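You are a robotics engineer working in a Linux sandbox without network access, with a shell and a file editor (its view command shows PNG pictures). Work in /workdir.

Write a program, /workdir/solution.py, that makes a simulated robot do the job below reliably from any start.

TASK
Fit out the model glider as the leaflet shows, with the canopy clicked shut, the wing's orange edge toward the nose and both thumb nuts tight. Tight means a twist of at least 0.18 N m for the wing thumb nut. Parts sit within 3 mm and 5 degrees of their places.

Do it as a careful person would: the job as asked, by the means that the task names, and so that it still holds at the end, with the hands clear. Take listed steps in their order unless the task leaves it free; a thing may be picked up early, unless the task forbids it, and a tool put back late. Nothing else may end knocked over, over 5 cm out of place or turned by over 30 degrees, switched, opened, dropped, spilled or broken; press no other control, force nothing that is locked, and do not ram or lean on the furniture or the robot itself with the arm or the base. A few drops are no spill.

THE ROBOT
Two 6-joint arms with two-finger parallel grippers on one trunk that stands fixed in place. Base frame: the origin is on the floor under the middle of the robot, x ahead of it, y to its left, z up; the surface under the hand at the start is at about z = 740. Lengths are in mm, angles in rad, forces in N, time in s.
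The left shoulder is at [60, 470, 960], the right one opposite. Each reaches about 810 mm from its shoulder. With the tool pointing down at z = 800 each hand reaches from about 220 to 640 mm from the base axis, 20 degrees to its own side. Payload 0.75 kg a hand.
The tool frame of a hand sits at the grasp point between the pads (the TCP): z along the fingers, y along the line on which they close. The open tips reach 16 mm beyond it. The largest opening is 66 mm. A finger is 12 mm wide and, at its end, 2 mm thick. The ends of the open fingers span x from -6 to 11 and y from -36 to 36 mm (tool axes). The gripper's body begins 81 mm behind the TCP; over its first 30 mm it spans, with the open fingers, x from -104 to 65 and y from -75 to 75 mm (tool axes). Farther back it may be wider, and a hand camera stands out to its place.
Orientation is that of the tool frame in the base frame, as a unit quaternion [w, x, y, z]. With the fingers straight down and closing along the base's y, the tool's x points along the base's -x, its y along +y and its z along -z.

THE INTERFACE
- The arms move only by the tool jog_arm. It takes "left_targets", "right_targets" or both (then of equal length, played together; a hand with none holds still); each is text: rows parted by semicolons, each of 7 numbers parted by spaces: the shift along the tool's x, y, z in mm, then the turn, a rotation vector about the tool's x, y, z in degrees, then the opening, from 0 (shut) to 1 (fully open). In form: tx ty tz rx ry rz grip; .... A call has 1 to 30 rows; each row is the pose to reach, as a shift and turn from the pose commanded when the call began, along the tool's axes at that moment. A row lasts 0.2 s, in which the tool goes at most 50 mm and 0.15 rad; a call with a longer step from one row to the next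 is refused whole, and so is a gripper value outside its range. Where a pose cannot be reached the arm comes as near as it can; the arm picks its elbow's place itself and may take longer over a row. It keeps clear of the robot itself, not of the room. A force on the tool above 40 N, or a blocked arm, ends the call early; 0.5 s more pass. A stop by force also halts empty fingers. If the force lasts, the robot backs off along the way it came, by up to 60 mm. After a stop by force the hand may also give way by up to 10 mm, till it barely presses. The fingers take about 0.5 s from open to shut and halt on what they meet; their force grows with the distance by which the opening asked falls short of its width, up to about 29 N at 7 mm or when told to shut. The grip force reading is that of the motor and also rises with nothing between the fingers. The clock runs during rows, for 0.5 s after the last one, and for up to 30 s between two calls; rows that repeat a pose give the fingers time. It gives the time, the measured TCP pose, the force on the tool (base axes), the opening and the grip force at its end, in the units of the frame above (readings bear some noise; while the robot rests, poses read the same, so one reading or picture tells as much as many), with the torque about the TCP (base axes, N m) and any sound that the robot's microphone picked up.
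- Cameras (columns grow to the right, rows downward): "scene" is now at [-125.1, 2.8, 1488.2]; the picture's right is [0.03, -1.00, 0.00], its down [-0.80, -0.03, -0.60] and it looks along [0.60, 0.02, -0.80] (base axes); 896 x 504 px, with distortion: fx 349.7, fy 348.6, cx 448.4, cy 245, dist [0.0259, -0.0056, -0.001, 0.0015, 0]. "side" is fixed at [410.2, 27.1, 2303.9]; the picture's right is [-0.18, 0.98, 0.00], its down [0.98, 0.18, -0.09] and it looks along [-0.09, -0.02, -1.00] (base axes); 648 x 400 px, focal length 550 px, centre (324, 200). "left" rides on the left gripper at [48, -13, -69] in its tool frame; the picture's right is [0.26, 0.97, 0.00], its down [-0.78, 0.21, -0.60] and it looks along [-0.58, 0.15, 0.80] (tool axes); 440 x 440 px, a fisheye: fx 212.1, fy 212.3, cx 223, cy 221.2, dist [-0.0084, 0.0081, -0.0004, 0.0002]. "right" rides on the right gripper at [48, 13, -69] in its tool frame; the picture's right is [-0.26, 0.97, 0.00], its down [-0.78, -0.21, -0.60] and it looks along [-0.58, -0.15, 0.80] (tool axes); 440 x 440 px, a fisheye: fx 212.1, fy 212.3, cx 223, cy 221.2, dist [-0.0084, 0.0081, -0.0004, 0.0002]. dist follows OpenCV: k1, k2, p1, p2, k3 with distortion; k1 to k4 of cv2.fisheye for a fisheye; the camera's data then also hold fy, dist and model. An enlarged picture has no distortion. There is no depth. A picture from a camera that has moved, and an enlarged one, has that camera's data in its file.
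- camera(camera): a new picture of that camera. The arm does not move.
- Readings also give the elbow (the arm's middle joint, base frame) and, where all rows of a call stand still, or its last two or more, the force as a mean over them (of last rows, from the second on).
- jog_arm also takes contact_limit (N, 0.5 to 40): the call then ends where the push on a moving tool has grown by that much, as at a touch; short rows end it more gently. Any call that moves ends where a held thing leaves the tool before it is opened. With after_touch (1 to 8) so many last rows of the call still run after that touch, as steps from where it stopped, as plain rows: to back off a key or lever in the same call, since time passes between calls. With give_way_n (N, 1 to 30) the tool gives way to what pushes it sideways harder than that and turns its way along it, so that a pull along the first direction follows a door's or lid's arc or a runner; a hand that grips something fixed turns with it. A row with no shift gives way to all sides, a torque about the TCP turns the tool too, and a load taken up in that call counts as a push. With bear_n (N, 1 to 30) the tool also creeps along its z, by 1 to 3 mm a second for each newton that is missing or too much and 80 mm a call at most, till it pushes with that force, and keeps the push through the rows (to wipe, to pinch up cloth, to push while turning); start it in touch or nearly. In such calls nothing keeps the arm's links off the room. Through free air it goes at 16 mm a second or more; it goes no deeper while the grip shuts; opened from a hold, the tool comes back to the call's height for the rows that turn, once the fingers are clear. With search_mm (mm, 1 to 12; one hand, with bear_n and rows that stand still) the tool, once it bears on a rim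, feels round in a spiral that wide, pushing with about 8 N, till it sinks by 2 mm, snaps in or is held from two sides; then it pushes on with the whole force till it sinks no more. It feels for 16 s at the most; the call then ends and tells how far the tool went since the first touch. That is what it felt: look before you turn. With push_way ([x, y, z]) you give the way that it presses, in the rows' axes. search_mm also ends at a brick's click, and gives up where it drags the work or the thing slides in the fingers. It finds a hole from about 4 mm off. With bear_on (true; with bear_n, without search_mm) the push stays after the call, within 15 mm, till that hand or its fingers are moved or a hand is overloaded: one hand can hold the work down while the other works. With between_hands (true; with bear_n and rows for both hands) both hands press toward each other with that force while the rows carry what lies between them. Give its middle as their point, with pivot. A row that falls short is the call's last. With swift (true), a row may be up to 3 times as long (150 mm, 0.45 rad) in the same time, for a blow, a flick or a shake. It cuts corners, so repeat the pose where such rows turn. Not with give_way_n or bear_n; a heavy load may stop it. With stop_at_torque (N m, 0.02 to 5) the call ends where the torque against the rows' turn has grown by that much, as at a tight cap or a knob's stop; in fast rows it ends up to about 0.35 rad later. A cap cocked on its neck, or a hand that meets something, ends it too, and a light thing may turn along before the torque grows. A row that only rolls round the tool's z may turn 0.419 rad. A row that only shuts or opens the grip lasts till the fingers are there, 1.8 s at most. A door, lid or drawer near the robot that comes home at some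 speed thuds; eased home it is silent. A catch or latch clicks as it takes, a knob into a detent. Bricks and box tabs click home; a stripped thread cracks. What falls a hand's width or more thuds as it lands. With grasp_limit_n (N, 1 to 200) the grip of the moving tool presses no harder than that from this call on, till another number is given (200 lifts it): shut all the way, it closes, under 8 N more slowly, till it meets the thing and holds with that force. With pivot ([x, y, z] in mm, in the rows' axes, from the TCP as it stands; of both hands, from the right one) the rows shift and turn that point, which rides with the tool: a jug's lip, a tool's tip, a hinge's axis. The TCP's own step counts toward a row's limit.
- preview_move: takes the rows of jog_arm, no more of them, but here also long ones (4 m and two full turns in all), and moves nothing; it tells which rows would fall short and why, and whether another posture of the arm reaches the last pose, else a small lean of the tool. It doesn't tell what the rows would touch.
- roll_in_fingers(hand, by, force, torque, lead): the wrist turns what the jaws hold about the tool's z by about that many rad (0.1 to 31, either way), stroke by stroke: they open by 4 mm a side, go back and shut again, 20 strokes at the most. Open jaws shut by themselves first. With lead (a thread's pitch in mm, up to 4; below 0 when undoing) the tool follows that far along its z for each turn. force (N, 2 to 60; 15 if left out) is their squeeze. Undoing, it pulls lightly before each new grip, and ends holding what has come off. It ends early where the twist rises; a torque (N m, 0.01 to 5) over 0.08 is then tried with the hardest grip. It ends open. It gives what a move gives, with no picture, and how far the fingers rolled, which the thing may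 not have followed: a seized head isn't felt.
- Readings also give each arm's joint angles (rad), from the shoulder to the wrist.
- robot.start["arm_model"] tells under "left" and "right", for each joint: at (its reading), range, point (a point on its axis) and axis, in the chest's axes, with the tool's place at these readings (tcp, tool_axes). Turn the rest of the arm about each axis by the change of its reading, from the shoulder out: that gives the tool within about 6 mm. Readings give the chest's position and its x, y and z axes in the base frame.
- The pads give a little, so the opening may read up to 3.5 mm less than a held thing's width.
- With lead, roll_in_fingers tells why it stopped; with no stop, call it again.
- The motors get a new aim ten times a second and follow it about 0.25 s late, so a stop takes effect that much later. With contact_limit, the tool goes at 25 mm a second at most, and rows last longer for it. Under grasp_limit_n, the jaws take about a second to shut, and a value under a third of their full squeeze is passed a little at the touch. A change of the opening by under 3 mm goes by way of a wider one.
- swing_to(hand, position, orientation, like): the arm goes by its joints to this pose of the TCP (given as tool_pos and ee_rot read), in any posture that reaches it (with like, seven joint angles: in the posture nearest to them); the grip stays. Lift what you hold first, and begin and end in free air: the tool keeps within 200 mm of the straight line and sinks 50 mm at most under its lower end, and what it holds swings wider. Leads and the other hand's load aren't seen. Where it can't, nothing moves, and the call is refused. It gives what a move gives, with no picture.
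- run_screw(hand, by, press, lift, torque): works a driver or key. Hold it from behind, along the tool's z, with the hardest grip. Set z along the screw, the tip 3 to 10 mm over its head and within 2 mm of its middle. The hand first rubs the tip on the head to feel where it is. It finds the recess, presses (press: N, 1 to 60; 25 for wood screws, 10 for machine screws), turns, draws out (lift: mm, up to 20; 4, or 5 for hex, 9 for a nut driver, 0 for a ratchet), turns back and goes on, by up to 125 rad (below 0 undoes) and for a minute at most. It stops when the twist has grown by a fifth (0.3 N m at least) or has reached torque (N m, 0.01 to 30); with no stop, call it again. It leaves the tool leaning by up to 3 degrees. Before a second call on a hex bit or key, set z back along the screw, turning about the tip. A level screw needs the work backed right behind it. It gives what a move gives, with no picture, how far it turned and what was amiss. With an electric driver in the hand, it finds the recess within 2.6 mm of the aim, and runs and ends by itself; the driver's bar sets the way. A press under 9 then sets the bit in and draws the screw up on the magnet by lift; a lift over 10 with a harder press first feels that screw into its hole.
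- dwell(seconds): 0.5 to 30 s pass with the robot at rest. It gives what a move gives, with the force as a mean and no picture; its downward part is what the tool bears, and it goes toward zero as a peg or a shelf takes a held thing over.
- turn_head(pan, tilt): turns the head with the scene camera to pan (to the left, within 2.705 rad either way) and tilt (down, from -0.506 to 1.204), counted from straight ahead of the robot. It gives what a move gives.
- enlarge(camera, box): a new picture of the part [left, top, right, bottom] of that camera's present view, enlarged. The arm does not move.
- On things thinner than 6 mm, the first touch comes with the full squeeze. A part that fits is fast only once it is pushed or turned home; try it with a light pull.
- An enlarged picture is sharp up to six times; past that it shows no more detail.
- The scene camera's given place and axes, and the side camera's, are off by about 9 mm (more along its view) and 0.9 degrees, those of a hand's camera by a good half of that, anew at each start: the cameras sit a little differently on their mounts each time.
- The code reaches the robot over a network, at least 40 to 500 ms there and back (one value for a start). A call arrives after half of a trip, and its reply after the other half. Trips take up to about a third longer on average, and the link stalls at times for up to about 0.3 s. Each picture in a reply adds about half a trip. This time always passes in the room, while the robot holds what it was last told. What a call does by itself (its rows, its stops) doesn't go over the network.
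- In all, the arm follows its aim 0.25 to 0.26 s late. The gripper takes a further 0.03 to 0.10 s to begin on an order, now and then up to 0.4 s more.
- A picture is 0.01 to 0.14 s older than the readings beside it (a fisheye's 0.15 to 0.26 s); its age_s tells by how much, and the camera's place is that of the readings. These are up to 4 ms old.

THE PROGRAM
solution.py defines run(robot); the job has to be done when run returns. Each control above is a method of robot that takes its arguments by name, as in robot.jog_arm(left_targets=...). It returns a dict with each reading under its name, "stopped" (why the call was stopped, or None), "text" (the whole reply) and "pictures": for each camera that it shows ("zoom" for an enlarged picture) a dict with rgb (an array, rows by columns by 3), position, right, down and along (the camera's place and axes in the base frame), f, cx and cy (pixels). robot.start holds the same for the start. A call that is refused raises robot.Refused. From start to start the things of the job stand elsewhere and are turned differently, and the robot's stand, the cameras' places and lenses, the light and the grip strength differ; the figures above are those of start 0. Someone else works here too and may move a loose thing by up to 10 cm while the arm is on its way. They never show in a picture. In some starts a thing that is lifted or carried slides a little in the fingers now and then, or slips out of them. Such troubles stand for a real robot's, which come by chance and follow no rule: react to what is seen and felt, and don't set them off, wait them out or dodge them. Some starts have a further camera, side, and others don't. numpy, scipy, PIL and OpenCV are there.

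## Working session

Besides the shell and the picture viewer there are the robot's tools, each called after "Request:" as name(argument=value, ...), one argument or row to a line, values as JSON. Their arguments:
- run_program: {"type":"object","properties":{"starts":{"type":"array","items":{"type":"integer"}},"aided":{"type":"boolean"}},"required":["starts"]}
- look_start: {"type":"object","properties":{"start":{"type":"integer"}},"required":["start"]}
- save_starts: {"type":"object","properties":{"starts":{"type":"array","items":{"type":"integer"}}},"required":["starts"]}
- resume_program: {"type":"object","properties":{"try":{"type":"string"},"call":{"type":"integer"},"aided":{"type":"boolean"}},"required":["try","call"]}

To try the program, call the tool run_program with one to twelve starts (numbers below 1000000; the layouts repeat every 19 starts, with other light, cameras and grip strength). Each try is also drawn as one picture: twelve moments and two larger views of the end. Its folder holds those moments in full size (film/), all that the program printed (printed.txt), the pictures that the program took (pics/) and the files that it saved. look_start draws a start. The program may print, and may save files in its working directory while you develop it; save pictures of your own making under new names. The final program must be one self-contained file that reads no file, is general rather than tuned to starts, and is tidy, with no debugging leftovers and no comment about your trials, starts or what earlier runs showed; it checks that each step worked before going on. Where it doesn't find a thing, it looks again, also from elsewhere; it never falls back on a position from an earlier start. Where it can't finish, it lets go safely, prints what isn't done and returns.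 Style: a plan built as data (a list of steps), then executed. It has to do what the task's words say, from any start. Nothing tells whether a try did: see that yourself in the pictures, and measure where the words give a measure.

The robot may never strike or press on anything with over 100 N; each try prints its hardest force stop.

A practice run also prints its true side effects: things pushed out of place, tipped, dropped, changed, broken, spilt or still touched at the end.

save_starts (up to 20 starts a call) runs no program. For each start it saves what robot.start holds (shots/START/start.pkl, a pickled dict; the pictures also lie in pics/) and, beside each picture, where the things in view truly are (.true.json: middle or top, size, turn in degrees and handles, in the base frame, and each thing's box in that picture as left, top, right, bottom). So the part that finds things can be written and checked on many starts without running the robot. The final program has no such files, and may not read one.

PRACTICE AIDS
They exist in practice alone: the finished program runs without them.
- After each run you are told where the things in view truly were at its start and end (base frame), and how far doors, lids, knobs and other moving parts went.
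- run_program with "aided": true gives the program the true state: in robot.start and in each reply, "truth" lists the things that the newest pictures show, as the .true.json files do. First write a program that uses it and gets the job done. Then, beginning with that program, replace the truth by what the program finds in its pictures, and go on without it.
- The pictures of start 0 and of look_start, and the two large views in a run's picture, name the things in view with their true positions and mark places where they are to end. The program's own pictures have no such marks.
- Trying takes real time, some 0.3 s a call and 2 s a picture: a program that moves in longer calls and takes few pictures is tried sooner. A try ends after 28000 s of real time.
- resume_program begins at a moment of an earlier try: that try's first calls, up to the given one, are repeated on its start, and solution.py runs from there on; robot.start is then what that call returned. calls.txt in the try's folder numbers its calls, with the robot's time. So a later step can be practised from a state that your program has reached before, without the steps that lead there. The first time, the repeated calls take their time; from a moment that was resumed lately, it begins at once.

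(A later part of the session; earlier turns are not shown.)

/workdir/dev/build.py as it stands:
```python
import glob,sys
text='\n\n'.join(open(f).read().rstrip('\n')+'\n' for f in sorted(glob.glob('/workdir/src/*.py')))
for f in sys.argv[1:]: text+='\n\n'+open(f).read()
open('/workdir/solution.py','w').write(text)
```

```bash
cd /workdir && python3 dev/build.py dev/harness.py dev/wrap.py dev/full.py && wc -l solution.py src/* && cat dev/full.py && cat dev/lg.sh
```

```text
  2722 solution.py
   225 src/a_geometry.py
   116 src/b_models.py
   324 src/c_vision.py
   307 src/d_arm.py
   197 src/e_parts.py
   206 src/f_world.py
   158 src/h_routes.py
   305 src/i_finding.py
   465 src/j_skills.py
    97 src/k_nuts.py
   127 src/l_plan.py
  5249 total
def choose(plan): return plan,3,2900
#!/bin/bash
grep -v -E "TEXT stop" /workdir/runs/$1/log.txt | sed -E 's/ +/ /g; s/; the commanded pose is now the measured one/; CMD=M/; s/jog_arm stopped in //; s/ \(the readings are from after the stop\)//; s/np.float64//g'
```

Request:
run_program(
  starts=[58,62,66,71,73,60,65,57,68,74,70,59],
)

```text
start 58: the program ran to its end; ended at 1555 s after 919 calls; force stops 0; side effects: none; picture: runs/018_start58/film.png
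truly, at the start (base frame, mm): glider fuselage middle [505.0, -87.0, 801.0], turned -90.0 degrees; nose ballast middle [658.0, 332.0, 753.0], turned -57.0 degrees; model battery middle [363.0, 319.0, 764.0], turned -3.0 degrees; flight logger middle [491.0, 239.0, 764.0], turned 102.0 degrees; glider wing middle [395.0, -95.0, 766.0], turned 0.0 degrees; wingtip sensor middle [378.0, -323.0, 770.0], turned -61.0 degrees; wingtip sensor middle [597.0, -292.0, 770.0], turned -89.0 degrees; tailplane middle [535.0, -365.0, 766.0], turned -90.0 degrees; tail fin middle [570.0, -468.0, 789.0], turned -90.0 degrees; glider nose middle [585.0, 253.0, 786.0], turned 89.0 degrees; canopy middle [517.0, 369.0, 764.0], turned 77.0 degrees; wing thumb nut middle [653.0, -359.0, 747.0], turned -157.0 degrees; wing thumb nut middle [342.0, -378.0, 747.0], turned 54.0 degrees; glider kit board middle [495.0, -95.0, 771.0], turned -90.0 degrees
truly, at the end (base frame, mm): glider fuselage middle [519.0, -99.0, 801.0], turned -92.0 degrees; nose ballast middle [522.0, 25.0, 839.0], turned -111.0 degrees; model battery middle [521.0, -11.0, 839.0], turned 88.0 degrees; flight logger middle [520.0, -49.0, 839.0], turned 88.0 degrees; glider wing middle [517.0, -112.0, 831.0], turned -92.0 degrees; wingtip sensor middle [670.0, -110.0, 846.0], turned -32.0 degrees; wingtip sensor middle [366.0, -99.0, 846.0], turned -93.0 degrees; tailplane middle [513.0, -260.0, 831.0], turned -92.0 degrees; tail fin middle [513.0, -263.0, 872.0], turned -92.0 degrees; glider nose middle [524.0, 91.0, 809.0], turned -2.0 degrees; canopy middle [521.0, -13.0, 843.0], turned -91.0 degrees; wing thumb nut middle [488.0, -111.0, 843.0], turned 158.0 degrees; wing thumb nut middle [548.0, -113.0,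 843.0], turned 7.0 degrees
The glider is fitted out.

start 62: the program ran to its end; ended at 1165 s after 599 calls; force stops 0; side effects: none; picture: runs/018_start62/film.png
truly, at the start (base frame, mm): glider fuselage middle [505.0, -37.0, 801.0], turned -90.0 degrees; nose ballast middle [473.0, 383.0, 764.0], turned 12.0 degrees; model battery middle [594.0, 400.0, 759.0], turned 130.0 degrees; flight logger middle [412.0, 309.0, 764.0], turned -112.0 degrees; glider wing middle [395.0, -45.0, 766.0], turned 0.0 degrees; wingtip sensor middle [363.0, -288.0, 770.0], turned 145.0 degrees; wingtip sensor middle [657.0, -373.0, 758.0], turned 156.0 degrees; tailplane middle [535.0, -315.0, 766.0], turned -90.0 degrees; tail fin middle [570.0, -418.0, 789.0], turned -90.0 degrees; glider nose middle [585.0, 303.0, 785.0], turned 88.0 degrees; canopy middle [490.0, 275.0, 768.0], turned -90.0 degrees; wing thumb nut middle [437.0, -503.0, 747.0], turned -138.0 degrees; wing thumb nut middle [622.0, -190.0, 759.0], turned -106.0 degrees; glider kit board middle [495.0, -45.0, 771.0], turned -90.0 degrees
truly, at the end (base frame, mm): glider fuselage middle [494.0, -180.0, 801.0], turned -91.0 degrees; nose ballast middle [496.0, -56.0, 839.0], turned 89.0 degrees; model battery middle [496.0, -92.0, 839.0], turned 89.0 degrees; flight logger middle [494.0, -130.0, 839.0], turned 89.0 degrees; glider wing middle [493.0, -193.0, 831.0], turned -91.0 degrees; wingtip sensor middle [364.0, -289.0, 770.0], turned 145.0 degrees; wingtip sensor middle [657.0, -373.0, 758.0], turned 156.0 degrees; tailplane middle [491.0, -341.0, 831.0], turned -91.0 degrees; tail fin middle [491.0, -344.0, 872.0], turned -91.0 degrees; glider nose middle [497.0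, 9.0, 809.0], turned -1.0 degrees; canopy middle [495.0, -94.0, 843.0], turned -91.0 degrees; wing thumb nut middle [523.0, -194.0, 843.0], turned -154.0 degrees; wing thumb nut middle [623.0, -191.0, 759.0], turned -105.0 degrees; test rod middle [670.0, -710.0, 930.0], turned 95.0 degrees
Couldn't put the near thumb nut on: no hand can bring the nut to its place.
Couldn't put the near thumb nut on: no hand can bring the nut to its place.
Couldn't put the near thumb nut on: no hand can bring the nut to its place.
Not done: put the near thumb nut on; tighten the near thumb nut; put the far wingtip sensor in; put the near wingtip sensor in; put the glider back where it stood; see that the nose has stayed in place; see that the canopy has stayed in place; see that the fin has stayed in place; see that the sensor has stayed in place; see that the sensor has stayed in place.

start 66: the program ran to its end; ended at 1594 s after 891 calls; force stops 0; side effects: none; picture: runs/018_start66/film.png
truly, at the start (base frame, mm): glider fuselage middle [505.0, 63.0, 801.0], turned -90.0 degrees; nose ballast middle [414.0, 514.0, 752.0], turned 165.0 degrees; model battery middle [467.0, 408.0, 764.0], turned 61.0 degrees; flight logger middle [371.0, 390.0, 764.0], turned 107.0 degrees; glider wing middle [395.0, 55.0, 766.0], turned 0.0 degrees; wingtip sensor middle [418.0, -219.0, 770.0], turned 58.0 degrees; wingtip sensor middle [388.0, -173.0, 770.0], turned 120.0 degrees; tailplane middle [535.0, -215.0, 766.0], turned -90.0 degrees; tail fin middle [570.0, -318.0, 789.0], turned -90.0 degrees; glider nose middle [585.0, 403.0, 786.0], turned 89.0 degrees; canopy middle [506.0, 518.0, 764.0], turned -130.0 degrees; wing thumb nut middle [527.0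, -357.0, 759.0], turned -164.0 degrees; wing thumb nut middle [359.0, -418.0, 747.0], turned -114.0 degrees; glider kit board middle [495.0, 55.0, 771.0], turned -90.0 degrees
truly, at the end (base frame, mm): glider fuselage middle [512.0, 67.0, 801.0], turned -88.0 degrees; nose ballast middle [509.0, 191.0, 839.0], turned 92.0 degrees; model battery middle [510.0, 155.0, 839.0], turned 92.0 degrees; flight logger middle [511.0, 117.0, 839.0], turned -88.0 degrees; glider wing middle [512.0, 54.0, 831.0], turned -89.0 degrees; wingtip sensor middle [385.0, -5.0, 770.0], turned 82.0 degrees; wingtip sensor middle [387.0, -172.0, 770.0], turned 120.0 degrees; tailplane middle [516.0, -94.0, 831.0], turned -88.0 degrees; tail fin middle [516.0, -97.0, 872.0], turned -88.0 degrees; glider nose middle [506.0, 258.0, 809.0], turned 164.0 degrees; canopy middle [510.0, 153.0, 844.0], turned 91.0 degrees; wing thumb nut middle [542.0, 54.0, 843.0], turned 134.0 degrees; wing thumb nut middle [482.0, 53.0, 843.0], turned -6.0 degrees; test rod middle [670.0, -610.0, 930.0], turned 95.0 degrees; test rod middle [670.0, -670.0, 930.0], turned 96.0 degrees; test rod middle [670.0, -730.0, 930.0], turned 87.0 degrees
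Couldn't put the far wingtip sensor in: no hand can reach the place to press on.
Couldn't put the far wingtip sensor in: no hand can reach the place to press on.
Couldn't put the far wingtip sensor in: no hand can reach the place to press on.
Not done: put the far wingtip sensor in; put the near wingtip sensor in; put the glider back where it stood; see that the nose has stayed in place; see that the canopy has stayed in place; see that the fin has stayed in place; see that the sensor has stayed in place; see that the sensor has stayed in place.

start 71: the program ran to its end; ended at 1324 s after 789 calls; force stops 0; side effects: none; picture: runs/018_start71/film.png
truly, at the start (base frame, mm): glider fuselage middle [505.0, 13.0, 801.0], turned -90.0 degrees; nose ballast middle [363.0, 419.0, 764.0], turned -176.0 degrees; model battery middle [477.0, 349.0, 764.0], turned -175.0 degrees; flight logger middle [531.0, 323.0, 764.0], turned -92.0 degrees; glider wing middle [395.0, 5.0, 766.0], turned 0.0 degrees; wingtip sensor middle [665.0, -266.0, 758.0], turned 169.0 degrees; wingtip sensor middle [421.0, -462.0, 758.0], turned 77.0 degrees; tailplane middle [535.0, -265.0, 766.0], turned -90.0 degrees; tail fin middle [570.0, -368.0, 789.0], turned -90.0 degrees; glider nose middle [585.0, 353.0, 785.0], turned 89.0 degrees; canopy middle [554.0, 458.0, 765.0], turned -139.0 degrees; wing thumb nut middle [617.0, -387.0, 759.0], turned 112.0 degrees; wing thumb nut middle [348.0, -382.0, 750.0], turned 120.0 degrees; glider kit board middle [495.0, 5.0, 771.0], turned -90.0 degrees
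truly, at the end (base frame, mm): glider fuselage middle [501.0, 15.0, 801.0], turned -91.0 degrees; nose ballast middle [504.0, 138.0, 839.0], turned 89.0 degrees; model battery middle [503.0, 102.0, 839.0], turned -91.0 degrees; flight logger middle [502.0, 65.0, 839.0], turned 89.0 degrees; glider wing middle [500.0, 2.0, 831.0], turned -91.0 degrees; wingtip sensor middle [348.0, 13.0, 846.0], turned 149.0 degrees; wingtip sensor middle [652.0, 6.0, 846.0], turned -152.0 degrees; tailplane middle [497.0, -146.0, 831.0], turned -91.0 degrees; tail fin middle [497.0, -149.0, 872.0], turned -91.0 degrees; glider nose middle [505.0, 204.0, 809.0], turned 178.0 degrees; canopy middle [503.0, 101.0, 843.0], turned 89.0 degrees; wing thumb nut middle [530.0, 1.0, 843.0], turned 102.0 degrees; wing thumb nut middle [470.0, 2.0, 843.0], turned 157.0 degrees; test rod middle [670.0, -660.0, 930.0], turned 95.0 degrees; test rod middle [670.0, -720.0, 930.0], turned 96.0 degrees
The glider is fitted out.

start 73: the program ran to its end; ended at 1500 s after 924 calls; force stops 0; side effects: none; picture: runs/018_start73/film.png
truly, at the start (base frame, mm): glider fuselage middle [455.0, 63.0, 801.0], turned -90.0 degrees; nose ballast middle [374.0, 515.0, 752.0], turned 141.0 degrees; model battery middle [484.0, 520.0, 753.0], turned -170.0 degrees; flight logger middle [293.0, 488.0, 752.0], turned 11.0 degrees; glider wing middle [345.0, 55.0, 766.0], turned 0.0 degrees; wingtip sensor middle [576.0, -294.0, 770.0], turned -124.0 degrees; wingtip sensor middle [560.0, -338.0, 770.0], turned 45.0 degrees; tailplane middle [485.0, -215.0, 766.0], turned -90.0 degrees; tail fin middle [520.0, -318.0, 789.0], turned -90.0 degrees; glider nose middle [535.0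, 403.0, 786.0], turned 88.0 degrees; canopy middle [440.0, 375.0, 768.0], turned -90.0 degrees; wing thumb nut middle [605.0, -340.0, 747.0], turned -146.0 degrees; wing thumb nut middle [295.0, -275.0, 747.0], turned 131.0 degrees; glider kit board middle [445.0, 55.0, 771.0], turned -90.0 degrees
truly, at the end (base frame, mm): glider fuselage middle [451.0, 62.0, 801.0], turned -91.0 degrees; nose ballast middle [452.0, 186.0, 839.0], turned 89.0 degrees; model battery middle [453.0, 150.0, 839.0], turned 89.0 degrees; flight logger middle [452.0, 112.0, 839.0], turned 89.0 degrees; glider wing middle [450.0, 48.0, 831.0], turned -91.0 degrees; wingtip sensor middle [299.0, 59.0, 846.0], turned -89.0 degrees; wingtip sensor middle [602.0, 54.0, 846.0], turned 29.0 degrees; tailplane middle [450.0, -99.0, 831.0], turned -91.0 degrees; tail fin middle [450.0, -102.0, 872.0], turned -91.0 degrees; glider nose middle [453.0, 252.0, 809.0], turned 13.0 degrees; canopy middle [452.0, 148.0, 843.0], turned -90.0 degrees; wing thumb nut middle [481.0, 48.0, 843.0], turned 175.0 degrees; wing thumb nut middle [421.0, 49.0, 843.0], turned 121.0 degrees; test rod middle [620.0, -610.0, 930.0], turned 95.0 degrees; test rod middle [620.0, -670.0, 930.0], turned 96.0 degrees; test rod middle [620.0, -730.0, 930.0], turned 87.0 degrees
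Couldn't click the canopy shut: the canopy isn't in its place.
The glider is fitted out.

start 60: the program ran to its end; ended at 1647 s after 899 calls; force stops 0; side effects: none; picture: runs/018_start60/film.png
truly, at the start (base frame, mm): glider fuselage middle [455.0, -87.0, 801.0], turned -90.0 degrees; nose ballast middle [447.0, 376.0, 752.0], turned 65.0 degrees; model battery middle [477.0, 289.0, 764.0], turned -156.0 degrees; flight logger middle [355.0, 150.0, 764.0], turned -90.0 degrees; glider wing middle [345.0, -95.0, 766.0], turned 0.0 degrees; wingtip sensor middle [397.0, -419.0, 770.0], turned -170.0 degrees; wingtip sensor middle [407.0, -514.0, 770.0], turned 143.0 degrees; tailplane middle [485.0, -365.0, 766.0], turned -90.0 degrees; tail fin middle [520.0, -468.0, 789.0], turned -90.0 degrees; glider nose middle [535.0, 253.0, 786.0], turned 89.0 degrees; canopy middle [354.0, 305.0, 768.0], turned -23.0 degrees; wing thumb nut middle [450.0, -591.0, 747.0], turned 40.0 degrees; wing thumb nut middle [290.0, -289.0, 747.0], turned -9.0 degrees; glider kit board middle [445.0, -95.0, 771.0], turned -90.0 degrees
truly, at the end (base frame, mm): glider fuselage middle [455.0, -96.0, 801.0], turned -91.0 degrees; nose ballast middle [458.0, 28.0, 839.0], turned -91.0 degrees; model battery middle [457.0, -8.0, 839.0], turned -91.0 degrees; flight logger middle [456.0, -45.0, 839.0], turned -91.0 degrees; glider wing middle [455.0, -108.0, 831.0], turned -91.0 degrees; wingtip sensor middle [607.0, -103.0, 846.0], turned 89.0 degrees; wingtip sensor middle [303.0, -96.0, 846.0], turned 148.0 degrees; tailplane middle [451.0, -256.0, 831.0], turned -91.0 degrees; tail fin middle [451.0, -259.0, 872.0], turned -91.0 degrees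; glider nose middle [459.0, 94.0, 809.0], turned -1.0 degrees; canopy middle [457.0, -9.0, 843.0], turned 89.0 degrees; wing thumb nut middle [425.0, -108.0, 843.0], turned 14.0 degrees; wing thumb nut middle [485.0, -109.0, 843.0], turned -35.0 degrees; test rod middle [620.0, -760.0, 930.0], turned 95.0 degrees
The glider is fitted out.

start 65: the program ran to its end; ended at 1836 s after 958 calls; force stops 0; side effects: none; picture: runs/018_start65/film.png
truly, at the start (base frame, mm): glider fuselage middle [405.0, 13.0, 801.0], turned -90.0 degrees; nose ballast middle [264.0, 341.0, 764.0], turned 175.0 degrees; model battery middle [262.0, 422.0, 764.0], turned 100.0 degrees; flight logger middle [365.0, 359.0, 764.0], turned -100.0 degrees; glider wing middle [295.0, 5.0, 766.0], turned 0.0 degrees; wingtip sensor middle [319.0, -444.0, 758.0], turned -121.0 degrees; wingtip sensor middle [433.0, -391.0, 770.0], turned 149.0 degrees; tailplane middle [435.0, -265.0, 766.0], turned -90.0 degrees; tail fin middle [470.0, -368.0, 789.0], turned -90.0 degrees; glider nose middle [485.0, 353.0, 786.0], turned 89.0 degrees; canopy middle [391.0, 477.0, 756.0], turned -14.0 degrees; wing thumb nut middle [296.0, -281.0, 759.0], turned 169.0 degrees; wing thumb nut middle [405.0, -486.0, 747.0], turned 118.0 degrees; glider kit board middle [395.0, 5.0, 771.0], turned -90.0 degrees
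truly, at the end (base frame, mm): glider fuselage middle [403.0, 11.0, 801.0], turned -91.0 degrees; nose ballast middle [406.0, 135.0, 839.0], turned 89.0 degrees; model battery middle [405.0, 99.0, 839.0], turned 89.0 degrees; flight logger middle [404.0, 61.0, 839.0], turned -91.0 degrees; glider wing middle [402.0, -1.0, 831.0], turned -91.0 degrees; wingtip sensor middle [250.0, 9.0, 846.0], turned -151.0 degrees; wingtip sensor middle [554.0, 4.0, 846.0], turned 29.0 degrees; tailplane middle [398.0, -150.0, 831.0], turned -91.0 degrees; tail fin middle [398.0, -153.0, 872.0], turned -91.0 degrees; glider nose middle [408.0, 200.0, 809.0], turned -1.0 degrees; canopy middle [405.0, 98.0, 843.0], turned -91.0 degrees; wing thumb nut middle [432.0, -3.0, 843.0], turned 159.0 degrees; wing thumb nut middle [372.0, -1.0, 843.0], turned 101.0 degrees; test rod middle [570.0, -660.0, 930.0], turned 95.0 degrees; test rod middle [570.0, -720.0, 930.0], turned 96.0 degrees; test rod middle [570.0, -780.0, 930.0], turned 87.0 degrees
Couldn't put the far wingtip sensor in: the sensor won't go into its place.
The glider is fitted out.

start 57: the program ran to its end; ended at 780 s after 464 calls; force stops 0; side effects: none; picture: runs/018_start57/film.png
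truly, at the start (base frame, mm): glider fuselage middle [405.0, -37.0, 801.0], turned -90.0 degrees; nose ballast middle [270.0, 368.0, 764.0], turned -4.0 degrees; model battery middle [305.0, 275.0, 764.0], turned -90.0 degrees; flight logger middle [257.0, 415.0, 752.0], turned -2.0 degrees; glider wing middle [295.0, -45.0, 766.0], turned 0.0 degrees; wingtip sensor middle [537.0, -527.0, 748.0], turned -58.0 degrees; wingtip sensor middle [338.0, -345.0, 770.0], turned 101.0 degrees; tailplane middle [435.0, -315.0, 766.0], turned -90.0 degrees; tail fin middle [470.0, -418.0, 789.0], turned -90.0 degrees; glider nose middle [485.0, 303.0, 786.0], turned 89.0 degrees; canopy middle [372.0, 337.0, 768.0], turned 92.0 degrees; wing thumb nut middle [328.0, -530.0, 747.0], turned -116.0 degrees; wing thumb nut middle [561.0, -388.0, 747.0], turned 29.0 degrees; glider kit board middle [395.0, -45.0, 771.0], turned -90.0 degrees; glider leaflet middle [726.0, -30.0, 873.0], turned -92.0 degrees
truly, at the end (base frame, mm): glider fuselage middle [407.0, -42.0, 801.0], turned -92.0 degrees; nose ballast middle [412.0, 82.0, 839.0], turned 88.0 degrees; model battery middle [410.0, 46.0, 839.0], turned -92.0 degrees; flight logger middle [410.0, 8.0, 839.0], turned 88.0 degrees; glider wing middle [406.0, -55.0, 831.0], turned -93.0 degrees; wingtip sensor middle [537.0, -527.0, 748.0], turned -58.0 degrees; wingtip sensor middle [339.0, -345.0, 770.0], turned 101.0 degrees; tailplane middle [401.0, -203.0, 831.0], turned -92.0 degrees; tail fin middle [401.0, -206.0, 872.0], turned -92.0 degrees; glider nose middle [414.0, 148.0, 809.0], turned 6.0 degrees; canopy middle [411.0, 45.0, 843.0], turned 88.0 degrees; wing thumb nut middle [328.0, -530.0, 747.0],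 turned -116.0 degrees; wing thumb nut middle [442.0, -45.0, 848.0], turned -177.0 degrees; test rod middle [570.0, -710.0, 930.0], turned 95.0 degrees; test rod middle [570.0, -770.0, 930.0], turned 96.0 degrees; test rod middle [570.0, -830.0, 930.0], turned 87.0 degrees
Couldn't tighten the far thumb nut: the fingers missed the nut.
Couldn't tighten the far thumb nut: the fingers missed the nut.
Couldn't tighten the far thumb nut: the fingers missed the nut.
Not done: tighten the far thumb nut; put the near thumb nut on; tighten the near thumb nut; put the far wingtip sensor in; put the near wingtip sensor in; put the glider back where it stood; see that the nose has stayed in place; see that the canopy has stayed in place; see that the fin has stayed in place; see that the sensor has stayed in place; see that the sensor has stayed in place.

start 68: the program ran to its end; ended at 1282 s after 774 calls; force stops 0; side effects: none; picture: runs/018_start68/film.png
truly, at the start (base frame, mm): glider fuselage middle [405.0, -87.0, 801.0], turned -90.0 degrees; nose ballast middle [382.0, 381.0, 752.0], turned -98.0 degrees; model battery middle [413.0, 247.0, 764.0], turned -122.0 degrees; flight logger middle [333.0, 362.0, 752.0], turned 160.0 degrees; glider wing middle [295.0, -95.0, 766.0], turned 0.0 degrees; wingtip sensor middle [334.0, -573.0, 748.0], turned 7.0 degrees; wingtip sensor middle [509.0, -438.0, 770.0], turned 178.0 degrees; tailplane middle [435.0, -365.0, 766.0], turned -90.0 degrees; tail fin middle [470.0, -468.0, 789.0], turned -90.0 degrees; glider nose middle [485.0, 253.0, 786.0], turned 88.0 degrees; canopy middle [293.0, 295.0, 768.0], turned -174.0 degrees; wing thumb nut middle [486.0, -242.0, 759.0], turned 167.0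 degrees; wing thumb nut middle [411.0, -542.0, 747.0], turned 74.0 degrees; glider kit board middle [395.0, -95.0, 771.0], turned -90.0 degrees; glider leaflet middle [704.0, -86.0, 873.0], turned -90.0 degrees
truly, at the end (base frame, mm): glider fuselage middle [402.0, -92.0, 801.0], turned -91.0 degrees; nose ballast middle [405.0, 32.0, 839.0], turned -91.0 degrees; model battery middle [404.0, -4.0, 839.0], turned -91.0 degrees; flight logger middle [404.0, -42.0, 839.0], turned -91.0 degrees; glider wing middle [402.0, -105.0, 831.0], turned -91.0 degrees; wingtip sensor middle [250.0, -94.0, 846.0], turned -91.0 degrees; wingtip sensor middle [554.0, -100.0, 846.0], turned 88.0 degrees; tailplane middle [398.0, -253.0, 831.0], turned -91.0 degrees; tail fin middle [398.0, -256.0, 872.0], turned -91.0 degrees; glider nose middle [407.0, 97.0, 809.0], turned 179.0 degrees; canopy middle [405.0, -6.0, 843.0], turned -91.0 degrees; wing thumb nut middle [372.0, -104.0, 843.0], turned 125.0 degrees; wing thumb nut middle [432.0, -106.0, 843.0], turned 46.0 degrees; test rod middle [570.0, -760.0, 930.0], turned 95.0 degrees; test rod middle [570.0, -820.0, 930.0], turned 96.0 degrees
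The glider is fitted out.

start 74: the program ran to its end; ended at 1639 s after 854 calls; force stops 0; side effects: none; picture: runs/018_start74/film.png
truly, at the start (base frame, mm): glider fuselage middle [405.0, -37.0, 801.0], turned -90.0 degrees; nose ballast middle [335.0, 362.0, 764.0], turned -166.0 degrees; model battery middle [389.0, 326.0, 764.0], turned -83.0 degrees; flight logger middle [417.0, 414.0, 753.0], turned 138.0 degrees; glider wing middle [295.0, -45.0, 766.0], turned 0.0 degrees; wingtip sensor middle [297.0, -488.0, 751.0], turned 159.0 degrees; wingtip sensor middle [438.0, -440.0, 770.0], turned -109.0 degrees; tailplane middle [435.0, -315.0, 766.0], turned -90.0 degrees; tail fin middle [470.0, -418.0, 789.0], turned -90.0 degrees; glider nose middle [485.0, 303.0, 786.0], turned 89.0 degrees; canopy middle [285.0, 417.0, 756.0], turned -4.0 degrees; wing thumb nut middle [347.0, -529.0, 747.0], turned 134.0 degrees; wing thumb nut middle [285.0, -269.0, 759.0], turned -1.0 degrees; glider kit board middle [395.0, -45.0, 771.0], turned -90.0 degrees
truly, at the end (base frame, mm): glider fuselage middle [410.0, -44.0, 801.0], turned -92.0 degrees; nose ballast middle [413.0, 80.0, 839.0], turned -91.0 degrees; model battery middle [412.0, 44.0, 839.0], turned -91.0 degrees; flight logger middle [411.0, 6.0, 839.0], turned 89.0 degrees; glider wing middle [409.0, -56.0, 831.0], turned -91.0 degrees; wingtip sensor middle [257.0, -45.0, 846.0], turned -153.0 degrees; wingtip sensor middle [561.0, -51.0, 846.0], turned -151.0 degrees; tailplane middle [405.0, -204.0, 831.0], turned -91.0 degrees; tail fin middle [405.0, -208.0, 872.0], turned -91.0 degrees; glider nose middle [415.0, 147.0, 809.0], turned 175.0 degrees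; canopy middle [412.0, 43.0, 843.0], turned 88.0 degrees; wing thumb nut middle [379.0, -56.0, 843.0], turned 162.0 degrees; wing thumb nut middle [439.0, -58.0, 843.0], turned 27.0 degrees; test rod middle [570.0, -710.0, 930.0], turned 95.0 degrees; test rod middle [570.0, -770.0, 930.0], turned 96.0 degrees; test rod middle [570.0, -830.0, 930.0], turned 87.0 degrees
The glider is fitted out.

start 70: the program ran to its end; ended at 1750 s after 1079 calls; force stops 0; side effects: none; picture: runs/018_start70/film.png
truly, at the start (base frame, mm): glider fuselage middle [405.0, -37.0, 801.0], turned -90.0 degrees; nose ballast middle [451.0, 356.0, 764.0], turned 108.0 degrees; model battery middle [417.0, 300.0, 764.0], turned 147.0 degrees; flight logger middle [305.0, 200.0, 764.0], turned -90.0 degrees; glider wing middle [295.0, -45.0, 766.0], turned 0.0 degrees; wingtip sensor middle [239.0, -293.0, 758.0], turned 107.0 degrees; wingtip sensor middle [458.0, -490.0, 758.0], turned -109.0 degrees; tailplane middle [435.0, -315.0, 766.0], turned -90.0 degrees; tail fin middle [470.0, -418.0, 789.0], turned -90.0 degrees; glider nose middle [485.0, 303.0, 785.0], turned 88.0 degrees; canopy middle [283.0, 394.0, 767.0], turned -37.0 degrees; wing thumb nut middle [405.0, -457.0, 759.0], turned 176.0 degrees; wing thumb nut middle [267.0, -489.0, 752.0], turned -33.0 degrees; glider kit board middle [395.0, -45.0, 771.0], turned -90.0 degrees
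truly, at the end (base frame, mm): glider fuselage middle [396.0, -33.0, 801.0], turned -95.0 degrees; nose ballast middle [407.0, 92.0, 839.0], turned 85.0 degrees; model battery middle [404.0, 56.0, 839.0], turned 85.0 degrees; flight logger middle [401.0, 18.0, 839.0], turned -95.0 degrees; glider wing middle [394.0, -45.0, 831.0], turned -94.0 degrees; wingtip sensor middle [244.0, -27.0, 846.0], turned 146.0 degrees; wingtip sensor middle [547.0, -48.0, 846.0], turned 24.0 degrees; tailplane middle [382.0, -193.0, 831.0], turned -95.0 degrees; tail fin middle [381.0, -196.0, 872.0], turned -95.0 degrees; glider nose middle [413.0, 157.0, 810.0], turned 175.0 degrees; canopy middle [404.0, 53.0, 843.0], turned 85.0 degrees; wing thumb nut middle [425.0, -48.0, 843.0], turned -145.0 degrees; wing thumb nut middle [365.0, -43.0, 843.0], turned -41.0 degrees; test rod middle [570.0, -710.0, 930.0], turned 95.0 degrees; test rod middle [570.0, -770.0, 930.0], turned 96.0 degrees; test rod middle [570.0, -830.0, 930.0], turned 87.0 degrees
Couldn't see that the nose has stayed in place: the nose isn't in its place.
The glider is fitted out.

start 59: the program ran to its end; ended at 1492 s after 858 calls; force stops 0; side effects: none; picture: runs/018_start59/film.png
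truly, at the start (base frame, mm): glider fuselage middle [361.0, -86.0, 801.0], turned -90.0 degrees; nose ballast middle [407.0, 318.0, 764.0], turned 119.0 degrees; model battery middle [522.0, 307.0, 753.0], turned 79.0 degrees; flight logger middle [265.0, 370.0, 752.0], turned -21.0 degrees; glider wing middle [251.0, -93.0, 766.0], turned 0.0 degrees; wingtip sensor middle [519.0, -380.0, 758.0], turned -6.0 degrees; wingtip sensor middle [435.0, -569.0, 758.0], turned -26.0 degrees; tailplane middle [389.0, -364.0, 766.0], turned -90.0 degrees; tail fin middle [423.0, -467.0, 789.0], turned -90.0 degrees; glider nose middle [444.0, 254.0, 785.0], turned 88.0 degrees; canopy middle [312.0, 301.0, 768.0], turned 1.0 degrees; wing thumb nut middle [330.0, -569.0, 747.0], turned 75.0 degrees; wing thumb nut middle [242.0, -532.0, 752.0], turned -44.0 degrees; glider kit board middle [351.0, -94.0, 771.0], turned -90.0 degrees; glider leaflet middle [669.0, -93.0, 873.0], turned -87.0 degrees
truly, at the end (base frame, mm): glider fuselage middle [369.0, -93.0, 801.0], turned -92.0 degrees; nose ballast middle [373.0, 31.0, 839.0], turned 88.0 degrees; model battery middle [372.0, -5.0, 839.0], turned 88.0 degrees; flight logger middle [371.0, -43.0, 839.0], turned 88.0 degrees; glider wing middle [368.0, -106.0, 831.0], turned -91.0 degrees; wingtip sensor middle [521.0, -101.0, 846.0], turned 28.0 degrees; wingtip sensor middle [217.0, -94.0, 846.0], turned -32.0 degrees; tailplane middle [363.0, -254.0, 831.0], turned -92.0 degrees; tail fin middle [363.0, -256.0, 872.0], turned -92.0 degrees; glider nose middle [375.0, 97.0, 809.0], turned 178.0 degrees; canopy middle [371.0, -6.0, 843.0], turned 88.0 degrees; wing thumb nut middle [398.0, -107.0, 843.0], turned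 39.0 degrees; wing thumb nut middle [338.0, -105.0, 843.0], turned -29.0 degrees; test rod middle [520.0, -760.0, 930.0], turned 95.0 degrees; test rod middle [520.0, -820.0, 930.0], turned 96.0 degrees
The glider is fitted out.
```

```bash
cd /workdir && ls runs/018_start58 && tail -5 runs/018_start58/printed.txt && ls dev w | head -120
```

```text
calls.pkl
calls.txt
ck
film
film.png
log.txt
pics
printed.txt
solution.py
The glider is fitted out.
dev:
ba.py
base.py
build.py
draw.py
e1.py
e2.py
e3.py
e4.py
e5.py
e6.py
e7.py
e8.py
e9.py
ed.py
fing.py
full.py
geo.py
harness.py
kin0.py
ld.py
lg.sh
lib.py
mix.py
mock.py
mont.py
par0.py
part.py
plot.py
replay.py
t1.py
t2.py
vis0.py
wrap.py
wrap_old.py

w:
a1.py
a2.py
all.png
an1.py
an2.py
an3.py
an4.py
an5.py
an6.py
an7.py
an8.py
b2.py
b3.py
b5.py
ba.pkl
ba2.pkl
ba3.pkl
c1.py
cams.pkl
ch.py
chain.py
f1.py
f2.py
h1.py
h2.py
h3.py
h4.py
j1.py
j2.py
j3.py
j4.py
j5.py
j6.py
k1.py
k2.py
k3.pkl
k3.py
k4.py
k5.py
m.png
m1.py
m2.png
m3.png
m_hover.png
m_survey.png
o1.txt
o2.txt
p1.py
p2.py
p3.py
q1.py
q2.py
q3.py
q4.py
q5.py
q6.py
r1.py
r2.py
r3.py
r4.py
r5.py
room.py
s0.py
s1.py
s2.py
s3.py
src_013
src_014
src_014b
src_old
sups.txt
sv
sv.py
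sv2.py
t0.py
t1.py
t2.py
t3.py
t4.py
t5.py
t6.py
```

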